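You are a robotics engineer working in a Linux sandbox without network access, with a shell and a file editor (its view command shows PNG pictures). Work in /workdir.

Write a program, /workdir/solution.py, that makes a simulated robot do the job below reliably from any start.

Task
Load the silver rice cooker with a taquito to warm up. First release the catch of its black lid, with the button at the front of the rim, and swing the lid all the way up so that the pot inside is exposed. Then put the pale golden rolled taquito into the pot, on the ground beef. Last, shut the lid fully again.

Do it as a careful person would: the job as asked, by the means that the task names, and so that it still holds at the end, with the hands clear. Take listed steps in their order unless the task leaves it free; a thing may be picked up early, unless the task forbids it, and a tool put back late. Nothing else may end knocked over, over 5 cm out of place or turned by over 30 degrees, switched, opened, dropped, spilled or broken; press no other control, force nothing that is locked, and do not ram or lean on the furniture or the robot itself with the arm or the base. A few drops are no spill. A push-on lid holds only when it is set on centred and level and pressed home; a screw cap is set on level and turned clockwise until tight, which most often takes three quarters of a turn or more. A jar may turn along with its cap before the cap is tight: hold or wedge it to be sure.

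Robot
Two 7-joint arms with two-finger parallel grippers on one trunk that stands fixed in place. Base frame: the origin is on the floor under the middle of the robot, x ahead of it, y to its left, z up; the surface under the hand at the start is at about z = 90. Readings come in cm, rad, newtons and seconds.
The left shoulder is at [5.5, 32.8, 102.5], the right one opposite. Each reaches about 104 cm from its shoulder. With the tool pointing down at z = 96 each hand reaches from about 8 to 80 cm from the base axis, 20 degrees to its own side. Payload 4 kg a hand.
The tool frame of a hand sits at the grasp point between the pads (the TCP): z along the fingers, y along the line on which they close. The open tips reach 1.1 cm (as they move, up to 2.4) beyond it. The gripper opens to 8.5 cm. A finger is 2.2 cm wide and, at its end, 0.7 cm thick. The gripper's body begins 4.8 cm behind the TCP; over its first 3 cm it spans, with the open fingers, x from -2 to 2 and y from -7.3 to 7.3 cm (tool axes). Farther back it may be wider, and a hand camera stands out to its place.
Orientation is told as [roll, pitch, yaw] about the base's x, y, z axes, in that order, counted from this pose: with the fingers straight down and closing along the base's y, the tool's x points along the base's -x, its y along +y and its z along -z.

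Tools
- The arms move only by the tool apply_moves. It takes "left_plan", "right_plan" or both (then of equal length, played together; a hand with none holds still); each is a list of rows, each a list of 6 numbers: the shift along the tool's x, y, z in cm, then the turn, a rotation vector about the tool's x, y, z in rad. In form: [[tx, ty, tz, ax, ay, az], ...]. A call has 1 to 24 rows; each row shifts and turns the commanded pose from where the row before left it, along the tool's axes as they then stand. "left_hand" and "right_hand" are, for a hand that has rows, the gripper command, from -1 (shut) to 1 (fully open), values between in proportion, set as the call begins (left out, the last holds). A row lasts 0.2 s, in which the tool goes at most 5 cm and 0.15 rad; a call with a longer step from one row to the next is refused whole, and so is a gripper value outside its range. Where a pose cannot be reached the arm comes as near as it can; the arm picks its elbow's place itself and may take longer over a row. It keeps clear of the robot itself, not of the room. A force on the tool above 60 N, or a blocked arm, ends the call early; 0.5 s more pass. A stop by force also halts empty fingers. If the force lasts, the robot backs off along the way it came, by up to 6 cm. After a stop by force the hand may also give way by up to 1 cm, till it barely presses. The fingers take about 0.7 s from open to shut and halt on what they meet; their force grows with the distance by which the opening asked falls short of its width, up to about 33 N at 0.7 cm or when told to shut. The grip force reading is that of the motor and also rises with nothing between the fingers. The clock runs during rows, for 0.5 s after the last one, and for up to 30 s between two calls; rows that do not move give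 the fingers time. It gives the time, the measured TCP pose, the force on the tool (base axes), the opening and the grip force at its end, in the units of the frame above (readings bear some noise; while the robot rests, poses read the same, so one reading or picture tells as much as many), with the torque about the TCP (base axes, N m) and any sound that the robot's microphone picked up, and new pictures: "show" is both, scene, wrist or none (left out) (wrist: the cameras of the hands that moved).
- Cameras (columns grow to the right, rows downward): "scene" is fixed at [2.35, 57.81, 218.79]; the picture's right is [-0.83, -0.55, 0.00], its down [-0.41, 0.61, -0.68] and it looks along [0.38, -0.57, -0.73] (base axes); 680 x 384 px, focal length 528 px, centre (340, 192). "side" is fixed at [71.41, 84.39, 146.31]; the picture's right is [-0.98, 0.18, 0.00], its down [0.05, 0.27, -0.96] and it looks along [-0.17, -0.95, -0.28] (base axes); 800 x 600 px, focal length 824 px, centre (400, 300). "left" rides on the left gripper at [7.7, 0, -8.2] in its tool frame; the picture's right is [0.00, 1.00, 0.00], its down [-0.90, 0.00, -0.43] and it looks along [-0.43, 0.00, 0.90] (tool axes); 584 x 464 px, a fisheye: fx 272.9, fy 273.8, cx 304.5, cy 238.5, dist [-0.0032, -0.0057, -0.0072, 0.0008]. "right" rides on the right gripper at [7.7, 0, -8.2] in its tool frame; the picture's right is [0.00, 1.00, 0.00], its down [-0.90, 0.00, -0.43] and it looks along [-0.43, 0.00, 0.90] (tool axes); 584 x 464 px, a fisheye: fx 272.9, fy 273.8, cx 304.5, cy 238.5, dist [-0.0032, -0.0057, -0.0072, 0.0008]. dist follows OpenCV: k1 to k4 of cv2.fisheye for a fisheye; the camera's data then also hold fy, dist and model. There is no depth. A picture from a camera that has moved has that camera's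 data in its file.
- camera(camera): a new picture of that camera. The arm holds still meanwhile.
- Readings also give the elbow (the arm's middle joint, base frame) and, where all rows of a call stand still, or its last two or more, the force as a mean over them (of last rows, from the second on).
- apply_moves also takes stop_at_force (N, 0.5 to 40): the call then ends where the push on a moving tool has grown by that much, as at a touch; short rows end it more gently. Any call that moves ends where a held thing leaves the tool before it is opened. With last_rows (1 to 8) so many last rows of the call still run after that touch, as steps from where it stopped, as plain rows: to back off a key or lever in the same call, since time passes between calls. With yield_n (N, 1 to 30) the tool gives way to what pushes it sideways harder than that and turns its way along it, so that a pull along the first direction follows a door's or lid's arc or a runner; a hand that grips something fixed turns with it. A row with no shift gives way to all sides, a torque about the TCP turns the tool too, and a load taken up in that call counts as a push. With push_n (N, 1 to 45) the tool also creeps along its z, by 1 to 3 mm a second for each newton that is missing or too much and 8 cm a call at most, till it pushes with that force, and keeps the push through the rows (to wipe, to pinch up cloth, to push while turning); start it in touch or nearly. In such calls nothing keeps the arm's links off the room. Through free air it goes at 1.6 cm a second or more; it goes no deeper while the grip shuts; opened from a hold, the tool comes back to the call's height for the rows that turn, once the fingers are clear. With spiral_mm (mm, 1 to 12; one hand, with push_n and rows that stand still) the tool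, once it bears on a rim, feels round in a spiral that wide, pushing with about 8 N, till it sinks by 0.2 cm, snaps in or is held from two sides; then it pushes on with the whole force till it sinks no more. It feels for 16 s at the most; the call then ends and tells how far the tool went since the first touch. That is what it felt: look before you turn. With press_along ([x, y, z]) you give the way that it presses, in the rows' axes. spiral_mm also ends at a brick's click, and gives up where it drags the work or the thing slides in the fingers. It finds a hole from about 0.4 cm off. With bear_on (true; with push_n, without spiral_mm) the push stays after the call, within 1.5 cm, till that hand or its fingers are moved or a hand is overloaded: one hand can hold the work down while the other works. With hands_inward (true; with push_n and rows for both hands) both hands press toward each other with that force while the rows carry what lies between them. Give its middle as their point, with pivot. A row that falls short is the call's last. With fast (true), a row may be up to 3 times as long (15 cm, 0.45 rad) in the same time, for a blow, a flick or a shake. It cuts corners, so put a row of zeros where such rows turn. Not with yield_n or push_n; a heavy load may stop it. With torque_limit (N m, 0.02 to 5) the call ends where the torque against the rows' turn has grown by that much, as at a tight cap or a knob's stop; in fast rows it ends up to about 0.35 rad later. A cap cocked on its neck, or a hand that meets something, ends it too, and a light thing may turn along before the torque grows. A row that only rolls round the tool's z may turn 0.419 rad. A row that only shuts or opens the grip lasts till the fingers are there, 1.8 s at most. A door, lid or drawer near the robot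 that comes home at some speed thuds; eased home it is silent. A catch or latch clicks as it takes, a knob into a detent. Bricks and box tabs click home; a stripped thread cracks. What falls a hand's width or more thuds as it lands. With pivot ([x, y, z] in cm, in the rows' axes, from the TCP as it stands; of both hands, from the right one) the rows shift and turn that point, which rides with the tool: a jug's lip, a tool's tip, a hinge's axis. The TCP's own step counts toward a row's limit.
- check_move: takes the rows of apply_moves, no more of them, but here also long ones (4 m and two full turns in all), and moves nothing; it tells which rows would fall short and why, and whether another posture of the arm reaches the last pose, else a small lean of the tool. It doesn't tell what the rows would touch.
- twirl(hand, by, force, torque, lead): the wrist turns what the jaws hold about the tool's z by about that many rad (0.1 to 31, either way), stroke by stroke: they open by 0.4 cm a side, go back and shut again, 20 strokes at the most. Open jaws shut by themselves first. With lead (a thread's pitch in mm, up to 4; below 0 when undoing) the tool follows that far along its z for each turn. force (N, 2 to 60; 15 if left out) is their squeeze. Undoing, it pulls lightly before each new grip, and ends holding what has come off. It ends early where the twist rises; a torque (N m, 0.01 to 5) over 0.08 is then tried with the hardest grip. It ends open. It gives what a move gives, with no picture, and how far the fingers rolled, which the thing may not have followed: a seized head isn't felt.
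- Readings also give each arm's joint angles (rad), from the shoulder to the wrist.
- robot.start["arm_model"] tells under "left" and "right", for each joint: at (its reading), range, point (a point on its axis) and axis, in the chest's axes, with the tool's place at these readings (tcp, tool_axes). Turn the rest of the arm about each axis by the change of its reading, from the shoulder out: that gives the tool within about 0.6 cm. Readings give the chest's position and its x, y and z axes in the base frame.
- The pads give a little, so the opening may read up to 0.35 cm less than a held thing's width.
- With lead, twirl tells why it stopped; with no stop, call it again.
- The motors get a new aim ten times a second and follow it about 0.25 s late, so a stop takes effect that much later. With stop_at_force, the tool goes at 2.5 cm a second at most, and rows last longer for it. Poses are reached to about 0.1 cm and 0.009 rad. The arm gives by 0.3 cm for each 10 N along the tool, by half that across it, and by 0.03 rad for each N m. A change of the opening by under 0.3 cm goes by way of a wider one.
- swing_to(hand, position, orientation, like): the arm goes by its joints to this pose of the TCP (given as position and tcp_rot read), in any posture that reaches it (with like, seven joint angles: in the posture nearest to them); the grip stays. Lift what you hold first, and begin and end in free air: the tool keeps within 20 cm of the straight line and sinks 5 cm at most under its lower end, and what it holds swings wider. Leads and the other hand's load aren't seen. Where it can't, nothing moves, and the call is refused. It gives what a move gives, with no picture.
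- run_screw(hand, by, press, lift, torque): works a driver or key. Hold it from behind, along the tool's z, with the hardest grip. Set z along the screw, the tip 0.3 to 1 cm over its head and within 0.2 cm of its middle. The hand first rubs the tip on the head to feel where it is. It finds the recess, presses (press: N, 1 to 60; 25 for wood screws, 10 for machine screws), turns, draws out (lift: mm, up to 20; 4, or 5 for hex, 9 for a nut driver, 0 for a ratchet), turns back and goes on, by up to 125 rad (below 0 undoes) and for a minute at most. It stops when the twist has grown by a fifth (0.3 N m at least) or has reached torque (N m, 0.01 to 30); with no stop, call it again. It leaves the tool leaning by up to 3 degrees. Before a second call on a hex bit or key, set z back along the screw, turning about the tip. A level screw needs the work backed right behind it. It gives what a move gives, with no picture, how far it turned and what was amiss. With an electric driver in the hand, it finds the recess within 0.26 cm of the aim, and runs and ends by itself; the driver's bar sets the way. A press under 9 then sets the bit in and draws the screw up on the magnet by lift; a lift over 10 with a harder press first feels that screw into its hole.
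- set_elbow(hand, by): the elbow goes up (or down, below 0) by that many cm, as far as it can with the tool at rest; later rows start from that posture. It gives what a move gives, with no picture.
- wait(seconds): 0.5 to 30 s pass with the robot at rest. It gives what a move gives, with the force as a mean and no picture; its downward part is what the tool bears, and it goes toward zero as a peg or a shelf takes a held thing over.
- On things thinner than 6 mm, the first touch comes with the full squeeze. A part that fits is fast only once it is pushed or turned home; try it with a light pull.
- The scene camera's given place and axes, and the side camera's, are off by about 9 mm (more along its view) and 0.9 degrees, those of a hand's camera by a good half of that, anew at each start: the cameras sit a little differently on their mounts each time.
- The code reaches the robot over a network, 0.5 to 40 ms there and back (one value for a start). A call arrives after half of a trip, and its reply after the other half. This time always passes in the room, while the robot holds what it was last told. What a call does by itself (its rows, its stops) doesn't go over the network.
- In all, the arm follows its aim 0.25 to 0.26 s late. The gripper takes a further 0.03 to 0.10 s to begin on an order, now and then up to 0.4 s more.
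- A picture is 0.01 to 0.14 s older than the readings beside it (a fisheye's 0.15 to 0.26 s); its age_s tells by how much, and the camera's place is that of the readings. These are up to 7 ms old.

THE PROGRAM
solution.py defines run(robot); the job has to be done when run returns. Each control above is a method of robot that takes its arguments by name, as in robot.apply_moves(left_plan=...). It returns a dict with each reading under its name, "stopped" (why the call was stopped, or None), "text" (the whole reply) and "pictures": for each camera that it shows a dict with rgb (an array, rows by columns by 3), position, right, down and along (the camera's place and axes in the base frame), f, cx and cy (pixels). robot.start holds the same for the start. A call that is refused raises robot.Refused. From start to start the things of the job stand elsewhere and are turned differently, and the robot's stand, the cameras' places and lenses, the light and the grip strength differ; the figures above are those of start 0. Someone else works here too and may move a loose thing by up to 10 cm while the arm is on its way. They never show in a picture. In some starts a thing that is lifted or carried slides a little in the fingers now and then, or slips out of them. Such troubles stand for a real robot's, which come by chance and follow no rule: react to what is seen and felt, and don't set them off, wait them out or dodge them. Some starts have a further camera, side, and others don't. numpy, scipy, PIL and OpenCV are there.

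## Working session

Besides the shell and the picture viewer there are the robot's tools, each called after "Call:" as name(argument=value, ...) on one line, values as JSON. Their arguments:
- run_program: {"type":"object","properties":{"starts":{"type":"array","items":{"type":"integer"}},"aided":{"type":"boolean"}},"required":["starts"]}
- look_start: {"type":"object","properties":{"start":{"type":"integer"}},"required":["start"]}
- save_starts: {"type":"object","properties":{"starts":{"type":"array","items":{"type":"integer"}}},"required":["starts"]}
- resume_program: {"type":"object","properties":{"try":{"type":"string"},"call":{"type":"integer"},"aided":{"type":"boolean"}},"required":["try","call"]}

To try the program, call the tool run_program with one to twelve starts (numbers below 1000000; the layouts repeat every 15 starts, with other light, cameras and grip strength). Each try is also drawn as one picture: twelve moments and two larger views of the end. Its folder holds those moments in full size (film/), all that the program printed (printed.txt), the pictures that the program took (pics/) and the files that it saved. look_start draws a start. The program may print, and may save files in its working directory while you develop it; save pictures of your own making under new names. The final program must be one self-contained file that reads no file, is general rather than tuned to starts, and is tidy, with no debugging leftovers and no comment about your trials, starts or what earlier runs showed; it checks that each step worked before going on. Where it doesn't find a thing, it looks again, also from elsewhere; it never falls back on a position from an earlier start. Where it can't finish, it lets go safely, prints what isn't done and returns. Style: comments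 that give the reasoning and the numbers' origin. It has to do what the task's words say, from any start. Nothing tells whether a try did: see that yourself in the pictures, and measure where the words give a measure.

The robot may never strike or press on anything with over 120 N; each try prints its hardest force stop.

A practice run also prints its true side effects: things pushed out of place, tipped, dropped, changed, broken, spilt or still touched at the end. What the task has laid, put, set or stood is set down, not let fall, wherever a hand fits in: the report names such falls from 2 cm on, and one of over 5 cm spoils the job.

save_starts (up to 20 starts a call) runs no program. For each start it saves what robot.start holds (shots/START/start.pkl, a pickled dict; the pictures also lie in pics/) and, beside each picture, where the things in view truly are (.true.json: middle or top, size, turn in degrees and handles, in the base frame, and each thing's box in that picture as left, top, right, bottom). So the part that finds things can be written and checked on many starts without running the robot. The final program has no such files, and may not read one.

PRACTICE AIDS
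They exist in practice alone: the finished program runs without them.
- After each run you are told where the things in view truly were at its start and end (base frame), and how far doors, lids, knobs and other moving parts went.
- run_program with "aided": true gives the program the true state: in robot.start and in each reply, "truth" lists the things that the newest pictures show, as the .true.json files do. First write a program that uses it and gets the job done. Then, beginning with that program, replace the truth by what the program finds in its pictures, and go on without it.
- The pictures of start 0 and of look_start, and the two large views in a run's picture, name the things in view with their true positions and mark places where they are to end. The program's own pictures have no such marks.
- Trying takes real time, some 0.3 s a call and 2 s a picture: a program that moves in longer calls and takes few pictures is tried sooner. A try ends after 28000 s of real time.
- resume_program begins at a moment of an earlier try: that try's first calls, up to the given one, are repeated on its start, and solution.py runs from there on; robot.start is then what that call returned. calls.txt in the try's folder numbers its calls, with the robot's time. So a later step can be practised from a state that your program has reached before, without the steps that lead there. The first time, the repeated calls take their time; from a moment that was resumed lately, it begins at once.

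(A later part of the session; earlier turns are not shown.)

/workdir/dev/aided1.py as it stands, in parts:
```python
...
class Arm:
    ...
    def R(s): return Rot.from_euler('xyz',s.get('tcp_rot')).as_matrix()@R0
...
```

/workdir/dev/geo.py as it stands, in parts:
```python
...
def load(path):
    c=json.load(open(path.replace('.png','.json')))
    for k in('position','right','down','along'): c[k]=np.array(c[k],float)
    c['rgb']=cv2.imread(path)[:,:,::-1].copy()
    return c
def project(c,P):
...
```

```bash
cd /workdir; ls; ls dev runs shots | head -80; cat dev/aided1.py; cat dev/geo.py
```

```text
dev
m0.png
m1.png
m2.png
pics
runs
shots
solution.py
start0
tab.py
dev:
aided1.py
e1.py
e2.py
e3.py
e4.py
geo.py
kin.py
lib.py
mont.py
t1.py
t2.py
t3.py
t4.py

runs:
002_start0
003_start0
004_start0
005_start0
006_start1
006_start10
006_start11
006_start12
006_start2
006_start3
006_start4
006_start5
006_start6
006_start7
006_start8
006_start9

shots:
0
1
10
11
12
13
14
15
16
17
18
19
2
3
4
5
6
7
8
9
import numpy as np, cv2, pickle
from scipy.spatial.transform import Rotation as Rot
D=np.radians
R0=np.diag([-1.,1.,-1.]); UP=np.array([0,0,1.])
def flat(h): return np.array([np.cos(h),np.sin(h),0.])
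def aim(h,t):
    f=flat(h); z=np.sin(t)*f-np.cos(t)*UP; x=np.cos(t)*f+np.sin(t)*UP
    return np.column_stack([x,np.cross(z,x),z])
def wrap(a): return (a+np.pi)%(2*np.pi)-np.pi
DUMP=[]
class Link:
    def __init__(s,robot): s.robot=robot; s.last=robot.start
class Arm:
    def __init__(s,link,side): s.link=link; s.robot=link.robot; s.side=side
    def get(s,k): return s.link.last[s.side+'_'+k]
    @property
    def p(s): return np.array(s.get('position'),float)
    @property
    def R(s): return Rot.from_euler('xyz',s.get('tcp_rot')).as_matrix()@R0
    def ht(s):
        R=s.R; h=np.arctan2(R[0,1],-R[1,1]); return h,np.arctan2(R[:,2]@flat(h),-R[2,2])
    def go(s,*way,step=4.0,turn=0.13,grip=None,**kw):
        p,R=s.p,s.R; h,t=s.ht(); rows=[]
        for q,h1,t1 in way:
            q=np.asarray(q,float)
            n=max(1,int(np.ceil(max(np.linalg.norm(q-p)/step,np.hypot(h1-h,t1-t)/turn))))
            for k in range(1,n+1):
                S=aim(h+(h1-h)*k/n,t+(t1-t)*k/n)
                rows.append([*map(float,R.T@(q-p)/n),*map(float,Rot.from_matrix(R.T@S).as_rotvec())]); R=S
            p,h,t=q,h1,t1
        r=s.play(rows,grip,**kw)
        if not r['stopped'] and np.linalg.norm(s.p-p)>0.6: print('SHORT',s.p,p,r['text'])
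        return r
    def play(s,rows,grip=None,**kw):
        for i in range(0,len(rows),24):
            a={s.side+'_plan':rows[i:i+24]}
            if grip is not None: a[s.side+'_hand']=grip/4.25-1
            s.link.last=r=s.robot.apply_moves(**a,**kw)
            ex=[l for l in r['text'].split('\n') if not l.startswith(('left','right','chest','clock'))]
            if ex: print('   >>',r['clock'],ex)
            if r['stopped']: break
        return r
    def grip(s,w,n=3): return s.play([[0]*6]*n,w)
    def swing(s,p,h,t,like):
        s.link.last=s.robot.swing_to(hand=s.side,position=[float(v) for v in p],orientation=Rot.from_matrix(aim(h,t)@R0).as_euler('xyz').tolist(),like=like)
    def look(s,tag):
        r=s.robot.camera(camera=s.side)
        DUMP.append(dict(tag=tag,pic=r['pictures'][s.side],truth=r.get('truth'),p=s.p,R=s.R,opening=s.get('opening'),side=s.side))
        t=truth(r,'taquito');l=truth(r,'rice cooker lid')
        print(tag,s.link.last['clock'],s.p,'q',s.get('joint angles'),'open',s.get('opening'),'|',t and (t['centre'],t['yaw'],t['tilt']),l and (l['pivot'],l['now']))
        return r
def truth(r,name):
    for x in r.get('truth') or []:
        if x['name']==name: return x
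def run(robot):
    try: job(robot)
    finally:
        for c in('left','right'): DUMP.append(dict(tag='start',pic=robot.start['pictures'][c],truth=robot.start['truth'],side=c,opening=8.5))
        pickle.dump(DUMP,open('dump.pkl','wb'))
def job(robot):
    link=Link(robot); L=Arm(link,'left'); Rr=Arm(link,'right')
    tq=truth(robot.start,'taquito')
    Rr.swing([36.3,-32.9,122],0,0,[0,0,0,1.3,0,1.84,0.])
    L.swing([36.3,32.9,122],0,0,[0,0,0,1.3,0,1.84,0.])
    L.go(([48,20,122],D(-22),D(55)))
    r=L.look('survey')
    lid=truth(r,'rice cooker lid'); piv=np.array(lid['pivot']); tq=truth(r,'taquito') or tq
    h=D(-34.8); f=flat(h); C=piv-f*10.8; C[2]=0; rt=np.cross(f,UP)
    B=piv-f*22.4; B[2]=102.8
    rng=np.random.default_rng(int(robot.start['pictures']['scene']['position'][0]**2*100))
    j=lambda s:rng.normal(0,s,3)*[1,1,0]
    L.go((C-f*23+UP*106+j(1),h+rng.normal(0,.1),D(70)),grip=0); L.look('front')
    z=aim(h,D(70))[:,2]
    L.go((B-f*2-z*2.4-UP*1,h,D(70)))
    L.go((L.p+f*3,h,D(70)),step=0.3,stop_at_force=7)
    L.go((L.p-f*6,h,D(70)),(C-f*20+UP*114,h,D(65)),grip=None)
    L.grip(8.5)
    r=L.look('open'); tq=truth(r,'taquito') or tq
    th=D(35)
    for attempt in range(5):
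        L.go((np.array([45,10,122.]),D(-30),D(25)),grip=8.5); r=L.look('search'); tq=truth(r,'taquito') or tq
        for k in range(3):
            T=np.array(tq['centre']); ha=D(tq['yaw']); nat=np.arctan2(T[1]-33,T[0]-6)
            d=wrap(ha-nat)
            if abs(d)>np.pi/2: d=wrap(d+np.pi)
            ha=nat+d
            G=T+UP*1.9-flat(ha)*0.7
            L.go((G+UP*10-flat(ha)*2,ha,th),grip=5); r=L.look('over'); t2=truth(r,'taquito') or tq
            same=np.linalg.norm(np.array(t2['centre'])-T)<0.5; tq=t2
            if not same: continue
            L.go((G+UP*1.2,ha,th)); r=L.look('low'); t2=truth(r,'taquito') or tq
            same=np.linalg.norm(np.array(t2['centre'])-T)<0.5; tq=t2
            if same: break
            L.go((L.p+UP*8,ha,th))
        L.go((G-UP*1,ha,th),step=0.2,stop_at_force=3); print('touch',L.p,L.get('wrist_force'))
        L.go((L.p+UP*0.4,ha,th)); L.grip(1.2,4); print('gripped',L.p,L.get('wrist_force'),L.get('opening'),L.get('grip_force'))
        if L.go((L.p+UP*6,ha,th))['stopped']: L.look('lost'); continue
        L.look('lifted')
        if L.go((C-f*22+UP*111,h,th))['stopped']: L.look('lost'); continue
        L.look('before')
        if L.go((C-f*2.5+UP*110.5,h,th),(C-f*0.7+UP*107,h,th))['stopped']: L.look('lost'); L.go((L.p+UP*4,h,th));L.look('lost2'); continue
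        L.look('above')
        L.go((C-f*0.7+UP*103.5,h,th),step=0.2,stop_at_force=1.5); print('down',L.p,L.get('wrist_force'))
        L.grip(3.6); L.look('letgo')
        L.go((C-f*2+UP*110,h,th),(C-f*9+UP*113,h,D(45))); L.look('placed')
        break
    L.go((C-f*30+UP*114-rt*8,h+D(-10),D(65))); L.look('watch')
    def tip(phi,l,hh,s): return piv+l*(-f*np.cos(phi)+UP*np.sin(phi))+hh*(f*np.sin(phi)+UP*np.cos(phi))+s*rt
    def pose(phi,hh,s,t):
        return tip(D(phi),16.5,hh,s)-aim(h+D(80),D(t))[:,2]*2.4,h+D(80),D(t)
    Rr.grip(0,2)
    Rr.swing(*pose(91,-10,14,87),[0.4,0.5,0.7,1.8,-2.1,1.3,2.1]); print('elbow',Rr.get('elbow'))
    Rr.go(pose(91,6,13,87)); print('elbow',Rr.get('elbow')); Rr.go(pose(91,6,5.5,87),step=2,stop_at_force=6); print('elbow',Rr.get('elbow'))
    Rr.go(*[pose(phi,4.5,5.5,60+phi*0.3) for phi in (80,70,60,50)],step=1.5); L.look('half')
    Rr.go(*[pose(phi,4.5,5.5,60+phi*0.3) for phi in (40,30,20,10)],step=1.5); L.look('ajar')
    Rr.go((Rr.p-UP*4,*Rr.ht()),step=0.25,stop_at_force=8); print('pressed',Rr.p-C,Rr.get('wrist_force'))
    Rr.go((Rr.p+UP*3,*Rr.ht()),(Rr.p+UP*8-Rr.R[:,2]*12,*Rr.ht())); print('elbow',Rr.get('elbow'))
    L.look('shut')
import numpy as np, json, pickle, cv2
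def load(path):
    c=json.load(open(path.replace('.png','.json')))
    for k in('position','right','down','along'): c[k]=np.array(c[k],float)
    c['rgb']=cv2.imread(path)[:,:,::-1].copy()
    return c
def project(c,P):
    P=np.asarray(P,float); d=P-c['position']
    x,y,z=d@c['right'],d@c['down'],d@c['along']
    if c.get('model')=='fisheye':
        r=np.hypot(x,y); th=np.arctan2(r,z); k=c['dist']
        td=th*(1+k[0]*th**2+k[1]*th**4+k[2]*th**6+k[3]*th**8)
        s=td/np.maximum(r,1e-9)
        return np.stack([c['cx']+c['f']*x*s,c['cy']+c['fy']*y*s],-1)
    return np.stack([c['cx']+c['f']*x/z,c['cy']+c.get('fy',c['f'])*y/z],-1)
def ray(c,uv):
    uv=np.asarray(uv,float)
    x=(uv[...,0]-c['cx'])/c['f']; y=(uv[...,1]-c['cy'])/c.get('fy',c['f'])
    if c.get('model')=='fisheye':
        td=np.hypot(x,y); th=td.copy(); k=c['dist']
        for _ in range(10): th=td/(1+k[0]*th**2+k[1]*th**4+k[2]*th**6+k[3]*th**8)
        s=np.sin(th)/np.maximum(td,1e-9); x,y,z=x*s,y*s,np.cos(th)
    else:
        n=np.sqrt(x*x+y*y+1); x,y,z=x/n,y/n,1/n
    return x[...,None]*c['right']+y[...,None]*c['down']+z[...,None]*c['along']
def tri(obs):
    A=np.zeros((3,3));b=np.zeros(3)
    for o,d in obs:
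        M=np.eye(3)-np.outer(d,d);A+=M;b+=M@o
    p=np.linalg.solve(A,b)
    return p,[round(float(np.linalg.norm(np.cross(p-o,d))),2) for o,d in obs]
def onz(c,uv,z):
    d=ray(c,uv); return c['position']+d*((z-c['position'][2])/d[...,2])[...,None]
```

```bash
cd /workdir; ls runs/006_start1 runs/006_start1/pics | head -70; cat dev/mont.py; cat dev/kin.py
```

```text
runs/006_start1:
calls.txt
dump.pkl
film
film.png
pics
printed.txt
solution.py

runs/006_start1/pics:
000_left.json
000_left.png
000_right.json
000_right.png
000_scene.json
000_scene.png
000_side.json
000_side.png
006_left.json
006_left.png
008_left.json
008_left.png
015_left.json
015_left.png
017_left.json
017_left.png
019_left.json
019_left.png
022_left.json
022_left.png
028_left.json
028_left.png
030_left.json
030_left.png
033_left.json
033_left.png
036_left.json
036_left.png
039_left.json
039_left.png
041_left.json
041_left.png
049_left.json
049_left.png
052_left.json
052_left.png
056_left.json
056_left.png
import sys
from PIL import Image, ImageDraw
out=sys.argv[1]; cols=int(sys.argv[2]); sc=float(sys.argv[3]); fs=sys.argv[4:]
ims=[Image.open(f).convert('RGB') for f in fs]
w=int(max(i.width for i in ims)*sc);h=int(max(i.height for i in ims)*sc)
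W=Image.new('RGB',(w*cols,h*((len(ims)+cols-1)//cols)))
for k,i in enumerate(ims):
    i=i.resize((int(i.width*sc),int(i.height*sc)),Image.LANCZOS)
    ImageDraw.Draw(i).text((2,2),'/'.join(fs[k].split('/')[-3:]).replace('/pics',''),fill=(0,255,255))
    W.paste(i,((k%cols)*w,(k//cols)*h))
W.save(out)
import numpy as np,pickle
from scipy.spatial.transform import Rotation as Rot
st=pickle.load(open('/workdir/shots/0/start.pkl','rb')); M=st['arm_model']; CH=np.array([0,0,102.48])
def fk(side,q):
    m=M[side]; R=np.eye(3); t=np.zeros(3); pts=[];ax=[]
    for i in range(7):
        p=np.array(m['point'][i]);a=np.array(m['axis'][i]);a=a/np.linalg.norm(a)
        pts.append(R@p+t+CH); ax.append(R@a)
        Ri=Rot.from_rotvec(a*(q[i]-m['at'][i])).as_matrix()
        t=R@(p-Ri@p)+t; R=R@Ri
    return R@np.array(m['tcp'])+t+CH, R@np.array(m['tool_axes']).T, np.array(pts), np.array(ax)
if __name__=='__main__':
    for q in ([0.216, 0.85, -0.483, 0.637, 0.293, 1.134, 0.119],[-0.452, 0.707, -0.923, 2.049, 0.079, -0.515, 0.534],[0]*7):
        p,R,pts,ax=fk('left',q); print(p.round(2),R.round(2),pts.round(1),ax.round(2),sep='\n')
    p,R,pts,ax=fk('right',[0]*7); print(p.round(2),R.round(2),pts.round(1),ax.round(2),sep='\n')
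def ik(side,p,R,like,elbow=None,it=200):
    from scipy.optimize import least_squares
    like=np.array(like,float); lo,hi=np.array(M[side]['range']).T
    def res(q):
        P,Q,pts,ax=fk(side,q)
        r=[*(P-p),*(20*Rot.from_matrix(Q@R.T).as_rotvec()),*(0.02*(q-like))]
        if elbow is not None: r.append(0.1*(pts[3][1]-elbow))
        return r
    s=least_squares(res,np.clip(like,lo+1e-3,hi-1e-3),bounds=(lo,hi))
    return s.x,np.linalg.norm(s.fun[:6])
```

```bash
cd /workdir; cat > dev/data.py <<'E'
import pickle,numpy as np,glob,cv2
def dump(n,run='006'):
    return pickle.load(open(f'/workdir/runs/{run}_start{n}/dump.pkl','rb'))
def tr(d,name):
    for x in d['truth'] or []:
        if x['name']==name: return x
def get(tag,ns=range(1,13),run='006'):
    return [(n,d) for n in ns for d in dump(n,run) if d['tag']==tag]
def sheet(ims,out,cols=4,sc=0.6,labels=None):
    ims=[cv2.resize(np.ascontiguousarray(i),None,fx=sc,fy=sc,interpolation=cv2.INTER_AREA if sc<1 else cv2.INTER_LINEAR) for i in ims]
    h=max(i.shape[0] for i in ims);w=max(i.shape[1] for i in ims)
    W=np.zeros((h*((len(ims)+cols-1)//cols),w*cols,3),np.uint8)
    for k,i in enumerate(ims):
        if i.ndim==2: i=np.dstack([i]*3)
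        i=np.ascontiguousarray(i)
        if labels: cv2.putText(i,str(labels[k]),(3,12),0,0.45,(0,255,255),1)
        W[(k//cols)*h:(k//cols)*h+i.shape[0],(k%cols)*w:(k%cols)*w+i.shape[1]]=i
    cv2.imwrite(out,W[:,:,::-1])
E
cd dev; python -c "
from data import *
d=dump(1)
print([x['tag'] for x in d]); print({k:(v if k!='rgb' else v.shape) for k,v in d[0]['pic'].items()})
for t in d[0]['truth']: print(t)
g=get('survey'); sheet([x['pic']['rgb'] for n,x in g],'/workdir/m0.png',4,0.75,[n for n,x in g])
"
```

```text
['survey', 'front', 'open', 'search', 'over', 'low', 'lifted', 'before', 'above', 'letgo', 'placed', 'watch', 'half', 'ajar', 'shut', 'start', 'start']
{'position': array([ 45.93,  20.64, 132.87]), 'right': array([-3.787e-01, -9.255e-01,  2.000e-04]), 'down': array([-0.8075,  0.3303, -0.4886]), 'along': array([ 0.4521, -0.1853, -0.8725]), 'f': 272.9, 'cx': 304.5, 'cy': 238.5, 'fy': 273.8, 'dist': array([-0.0032, -0.0057, -0.0072,  0.0008]), 'model': 'fisheye', 'age_s': 0.166, 'rgb': (464, 584, 3)}
{'name': 'rice cooker lid', 'centre': [72.6, 6.7, 108.1], 'handles': [[71.0, 7.9, 112.3]], 'moves': 'turns', 'axis': [0.57, 0.82, 0.0], 'pivot': [81.5, 0.6, 105.7], 'now': 1.2, 'shut_open': [0.0, 91.0]}
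{'name': 'taquito', 'centre': [30.9, -1.4, 90.9], 'size': [11.6, 2.0, 1.8], 'yaw': -47.0, 'tilt': 0, 'foot_top_z': [90.0, 91.8]}
{'name': 'lid release button', 'centre': [63.5, 13.0, 102.8], 'handles': [[63.1, 13.3, 102.8]], 'moves': 'slides', 'axis': [0.82, -0.57, 0.0], 'now': -0.0, 'shut_open': [0.0, 0.4]}
{'name': 'black air fryer plug', 'centre': [49.0, -53.8, 106.2], 'size': [2.6, 4.9, 4.3], 'yaw': -180.0, 'tilt': 90, 'foot_top_z': [103.8, 108.7]}
{'name': 'orange air fryer heat dial', 'centre': [82.4, 30.8, 116.7], 'handles': [[82.3, 30.9, 116.7]], 'moves': 'turns', 'axis': [0.95, -0.19, -0.24], 'pivot': [83.0, 30.7, 116.5], 'now': 0.0, 'shut_open': [0.0, 240.0]}
{'name': 'potato wedge bag', 'centre': [65.8, 32.1, 92.0], 'corners': [[78.0, 24.8, 92.2], [68.3, 46.1, 92.4], [53.6, 39.3, 93.0], [63.4, 18.1, 92.9]], 'top_z': 94.7}
{'name': 'orange air fryer timer dial', 'centre': [85.3, 18.4, 116.7], 'handles': [[85.2, 18.3, 116.7]], 'moves': 'turns', 'axis': [0.77, 0.59, -0.24], 'pivot': [85.8, 18.8, 116.5], 'now': 0.0, 'shut_open': [0.0, 240.0]}
{'name': 'cooking spoon', 'centre': [60.5, -26.5, 91.5], 'size': [33.3, 6.4, 3.1], 'yaw': 68.0, 'tilt': 0, 'foot_top_z': [89.9, 93.1]}
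{'name': 'rice cooker', 'centre': [73.0, 6.4, 98.2], 'size': [22.5, 23.0, 16.4], 'yaw': -124.0, 'tilt': 0, 'foot_top_z': [90.0, 106.3]}
{'name': 'cook button', 'centre': [66.0, -2.1, 96.3], 'handles': [[65.9, -2.2, 96.3]], 'moves': 'slides', 'axis': [0.59, 0.81, 0.0], 'now': -0.0, 'shut_open': [0.0, 0.2]}
```

View /workdir/m0.png

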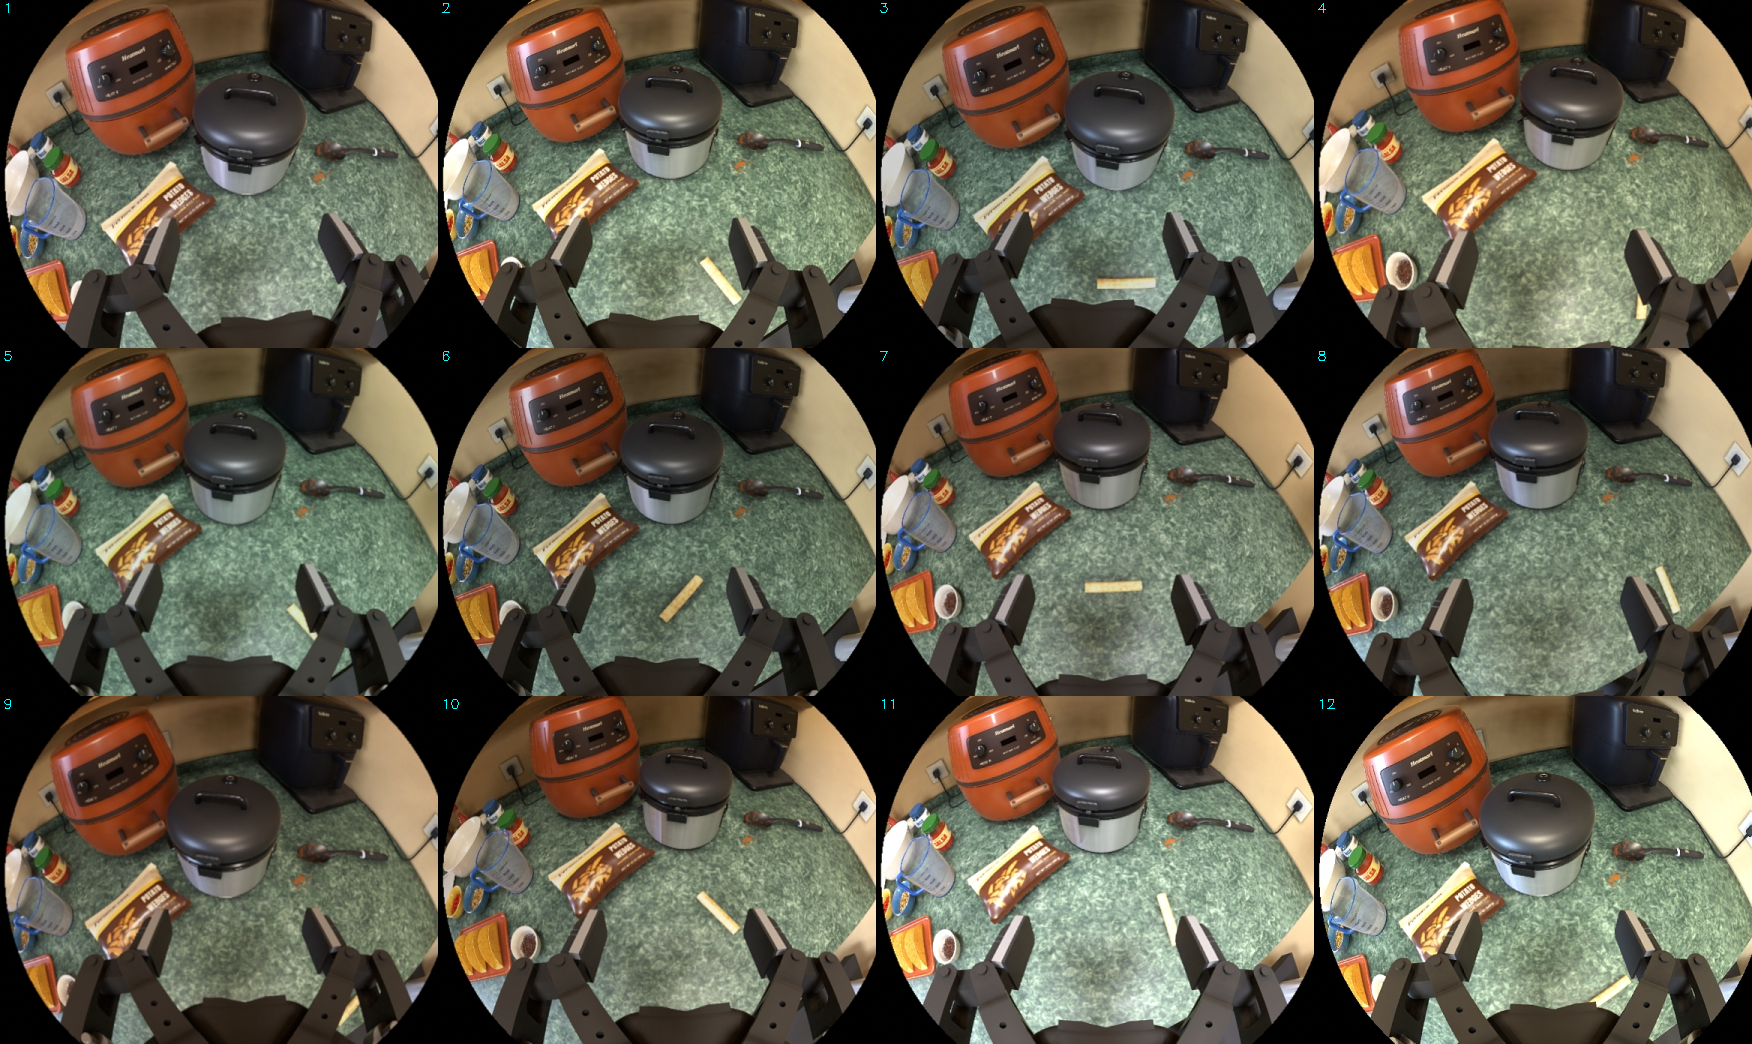

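```bash
cd /workdir/dev; python -c "
from data import *
g=get('front',[1,4,5,7,10,12]); sheet([x['pic']['rgb'] for n,x in g],'/workdir/m0.png',3,1.0,[n for n,x in g])
d=dump(5); g=[x for x in d if x['tag'] not in('survey','front','start')]; sheet([x['pic']['rgb'] for x in g],'/workdir/m1.png',4,0.75,[x['tag'] for x in g])
"
```

```text
(no output)
```

View /workdir/m0.png

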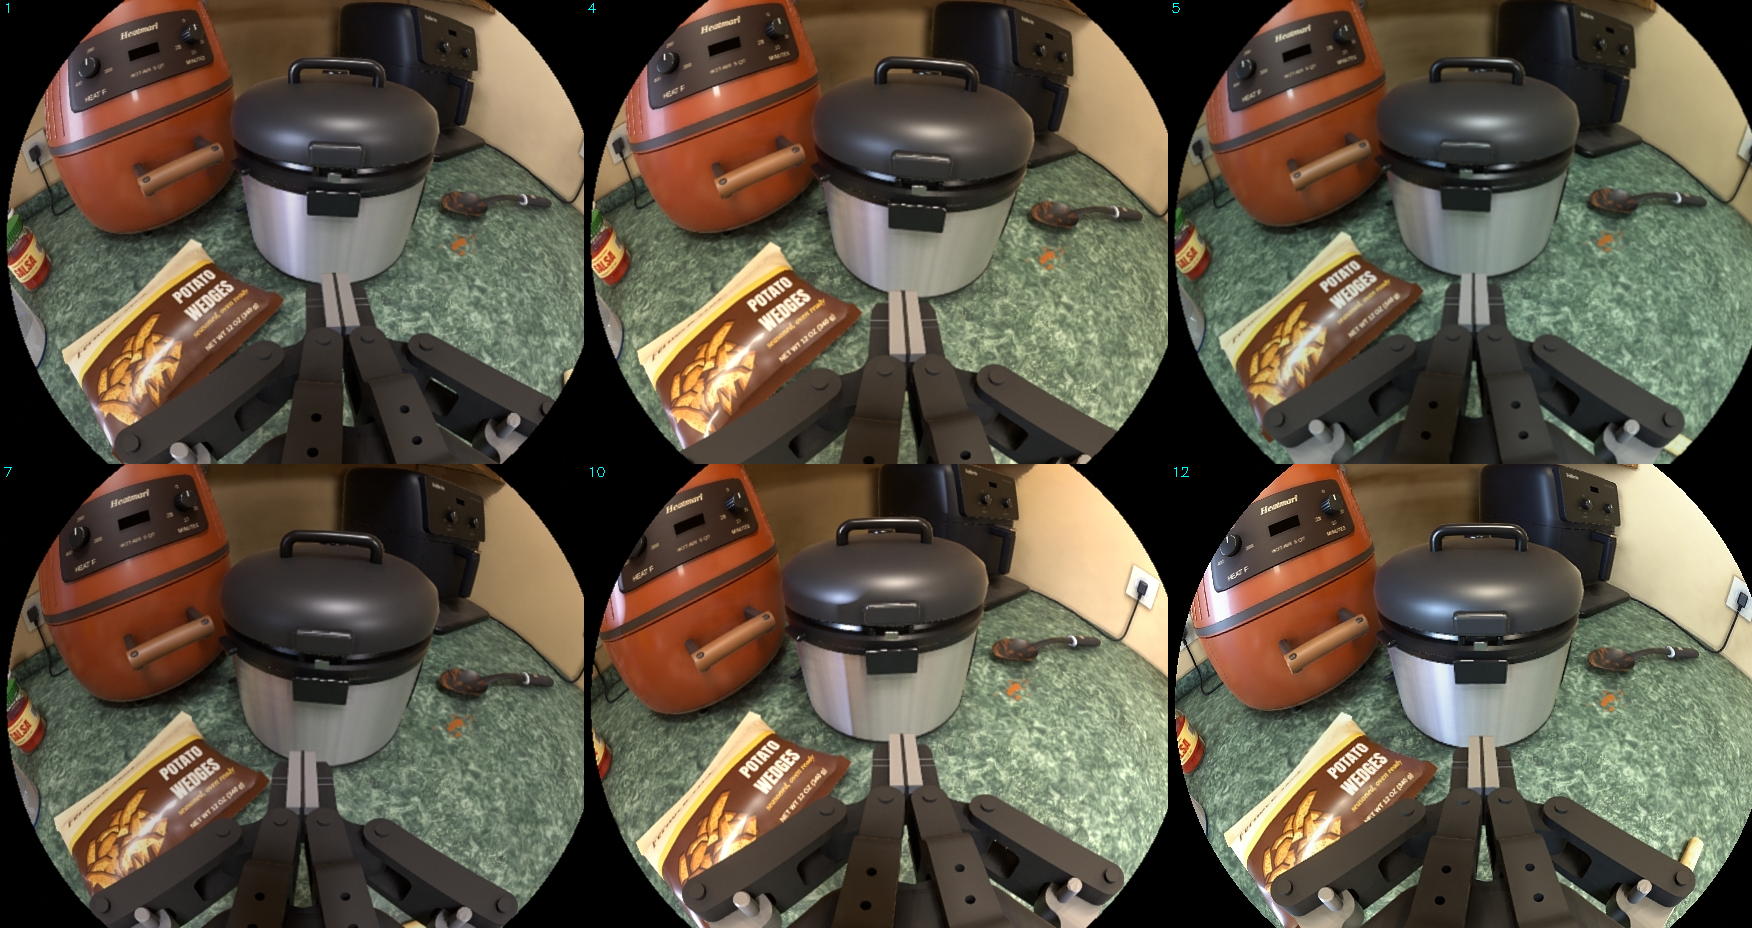

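View /workdir/m1.png

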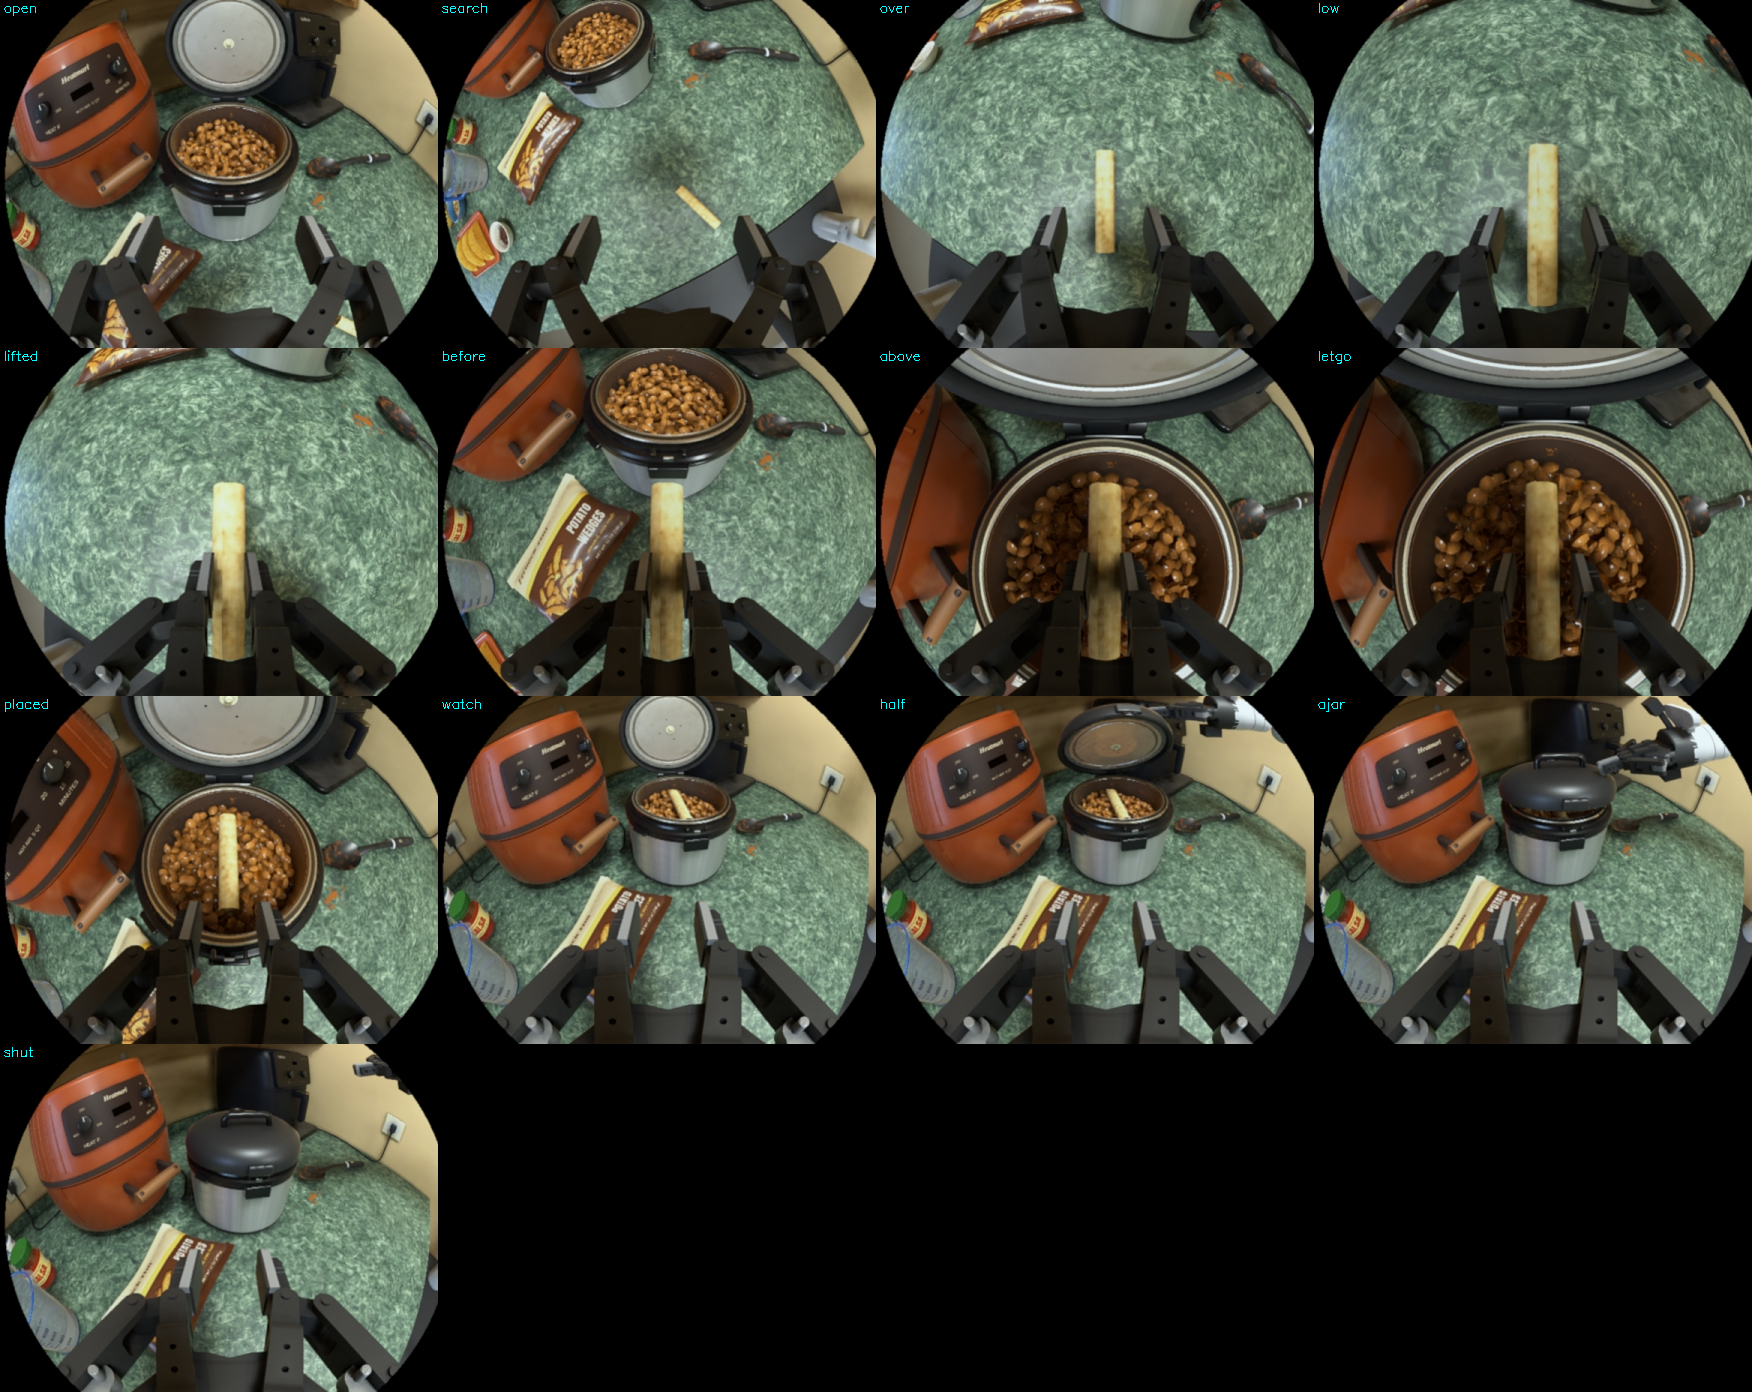

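```bash
cd /workdir/dev; cat > p1.py <<'E'
from data import *; from geo import *
def frame(d):
    l=tr(d,'rice cooker lid'); h=np.radians(-34.8); f=np.array([np.cos(h),np.sin(h),0]); C=np.array(l['pivot'])-10.8*f; C[2]=0
    return C,h
def samp(pic,P):
    uv=project(pic,P).astype(np.float32); return cv2.remap(pic['rgb'],uv[...,0],uv[...,1],cv2.INTER_LINEAR)
if __name__=='__main__':
    ims=[]
    for tag in('survey','front','open','watch'):
      for n,d in get(tag,[1,4,10]):
        C,h=frame(d); a=np.radians(np.arange(-100,100,0.4)); z=np.arange(112,86,-0.075)
        A,Z=np.meshgrid(a+h+np.pi,z); P=np.stack([C[0]+10.6*np.cos(A),C[1]+10.6*np.sin(A),Z],-1)
        im=samp(d['pic'],P)
        for zz in range(88,112,2): 
            y=int((112-zz)/0.075); cv2.line(im,(0,y),(12,y),(0,255,255)); cv2.putText(im,str(zz),(14,y+4),0,0.35,(0,255,255))
            cv2.line(im,(245,y),(255,y),(0,255,255))
        ims.append(im)
    sheet(ims,'/workdir/m0.png',3,1.0)
E
python p1.py
```

```text
(no output)
```

View /workdir/m0.png

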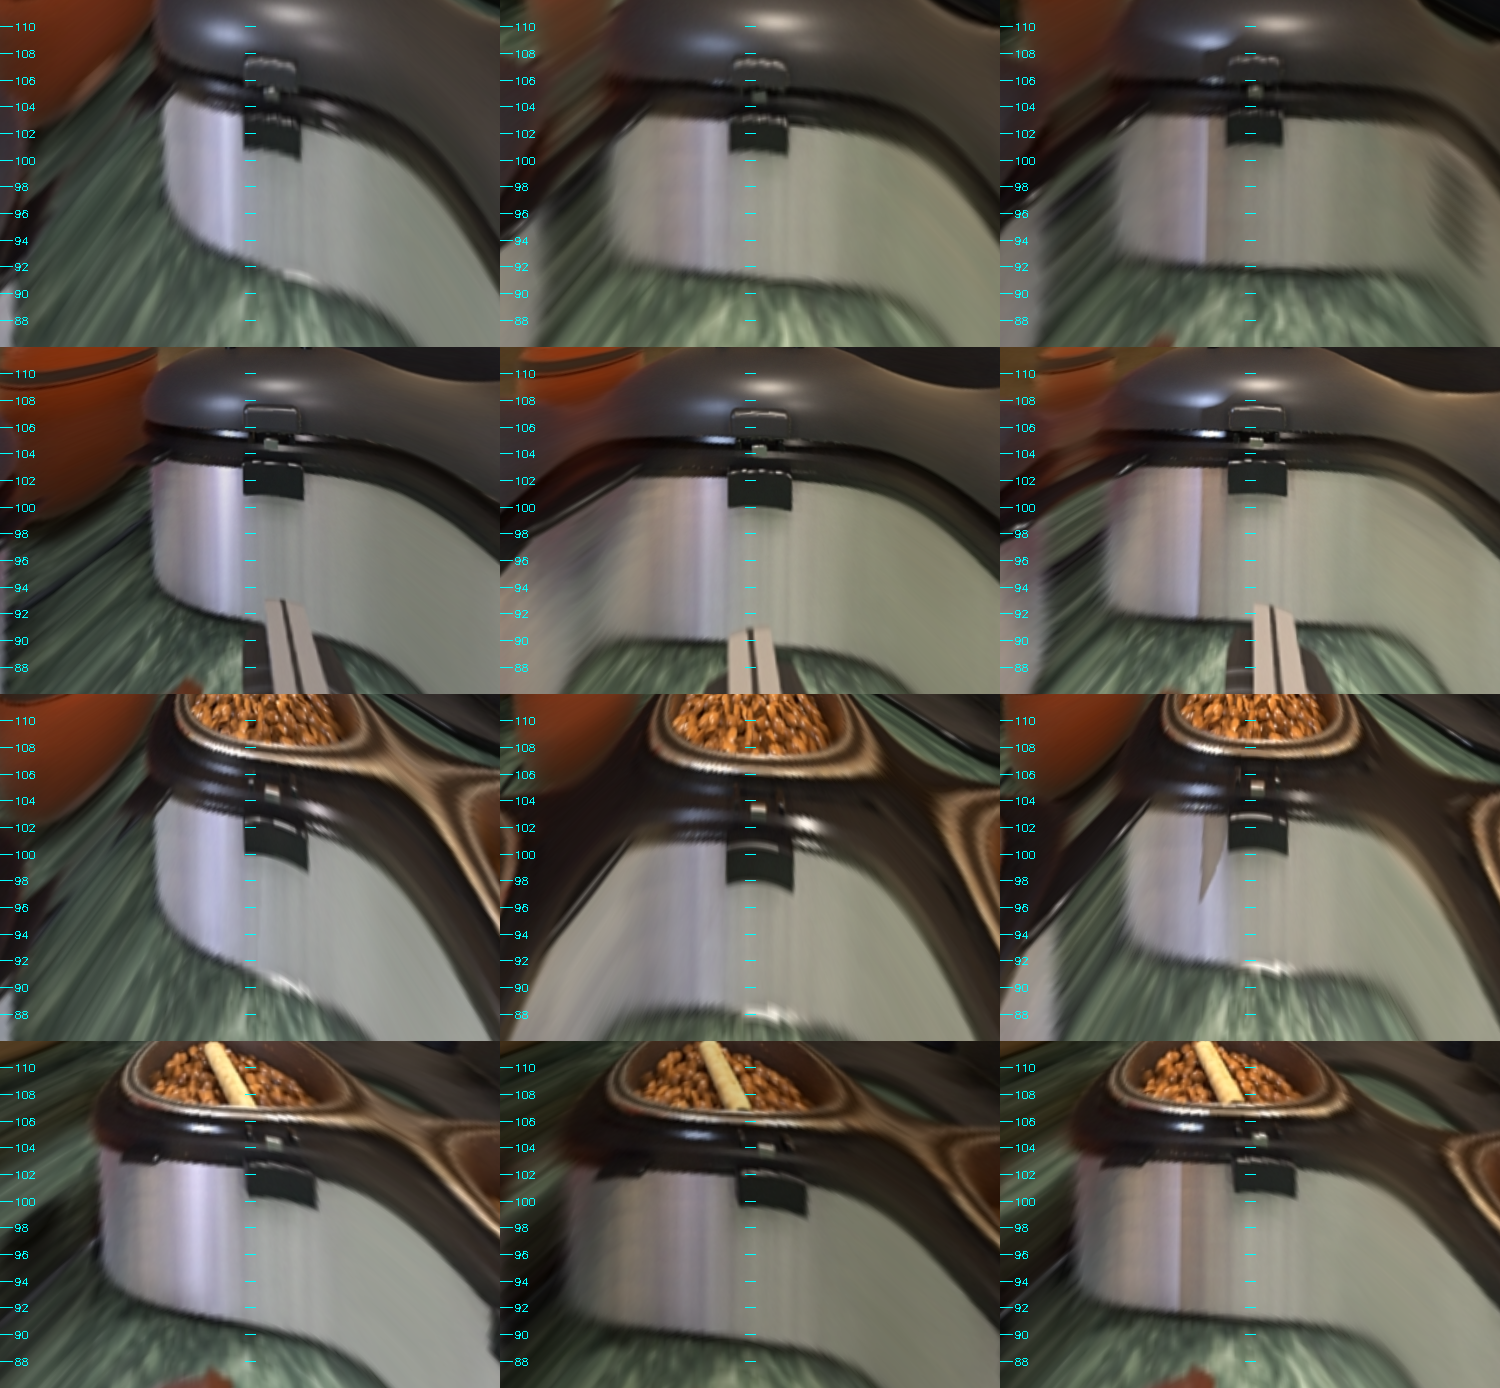

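```bash
cd /workdir/dev; cat > p2.py <<'E'
from data import *; from geo import *
np.set_printoptions(precision=2,suppress=True)
ims=[]
for n,d in get('front'):
    c=d['pic'];R=d['R'];p=d['p']
    print(n,c['f'],c['fy'],c['cx'],c['cy'],c['rgb'].shape,R.T@(c['position']-p),R.T@c['right'],R.T@c['along'],d['opening'])
    im=c['rgb'].copy()
    im=cv2.resize(im,None,fx=2,fy=2,interpolation=cv2.INTER_CUBIC)
    for P in ([1.1,0,2.4],[1.1,0,-1.4],[1.1,0.7,2.4],[1.1,-0.7,2.4]):
        u=project(c,p+R@np.array(P))*2+.5; cv2.circle(im,tuple(int(round(v)) for v in u),2,(255,0,0),-1)
    ims.append(im[500:,400:840])
sheet(ims,'/workdir/m0.png',4,1.0,range(1,13))
E
python p2.py
```

```text
1 272.9 273.8 304.5 238.5 (464, 584, 3) [ 7.63  0.07 -8.05] [-0.  1. -0.] [-0.43  0.    0.9 ] 0.02
2 272.9 273.8 304.5 238.5 (464, 584, 3) [ 7.63 -0.04 -8.18] [0. 1. 0.] [-0.43  0.    0.9 ] 0.02
3 272.9 273.8 304.5 238.5 (464, 584, 3) [ 7.6   0.08 -8.16] [ 0.  1. -0.] [-0.43  0.    0.9 ] 0.0
4 272.9 273.8 304.5 238.5 (464, 584, 3) [ 7.69 -0.07 -8.02] [-0.  1. -0.] [-0.43  0.    0.9 ] 0.0
5 272.9 273.8 304.5 238.5 (464, 584, 3) [ 7.67 -0.05 -8.06] [-0.  1. -0.] [-0.43  0.    0.9 ] 0.0
6 272.9 273.8 304.5 238.5 (464, 584, 3) [ 7.66  0.02 -8.03] [-0.  1.  0.] [-0.43 -0.    0.9 ] 0.01
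7 272.9 273.8 304.5 238.5 (464, 584, 3) [ 7.61  0.05 -8.1 ] [-0.  1. -0.] [-0.43 -0.    0.9 ] 0.01
8 272.9 273.8 304.5 238.5 (464, 584, 3) [ 7.62  0.01 -8.19] [0. 1. 0.] [-0.43 -0.    0.9 ] 0.0
9 272.9 273.8 304.5 238.5 (464, 584, 3) [ 7.58 -0.11 -8.17] [0. 1. 0.] [-0.43  0.    0.9 ] 0.01
10 272.9 273.8 304.5 238.5 (464, 584, 3) [ 7.62 -0.05 -8.07] [-0.  1.  0.] [-0.43 -0.    0.9 ] 0.02
11 272.9 273.8 304.5 238.5 (464, 584, 3) [ 7.64  0.08 -8.06] [0. 1. 0.] [-0.43 -0.    0.9 ] 0.01
12 272.9 273.8 304.5 238.5 (464, 584, 3) [ 7.6  -0.04 -8.21] [ 0.  1. -0.] [-0.43  0.    0.9 ] 0.0
```

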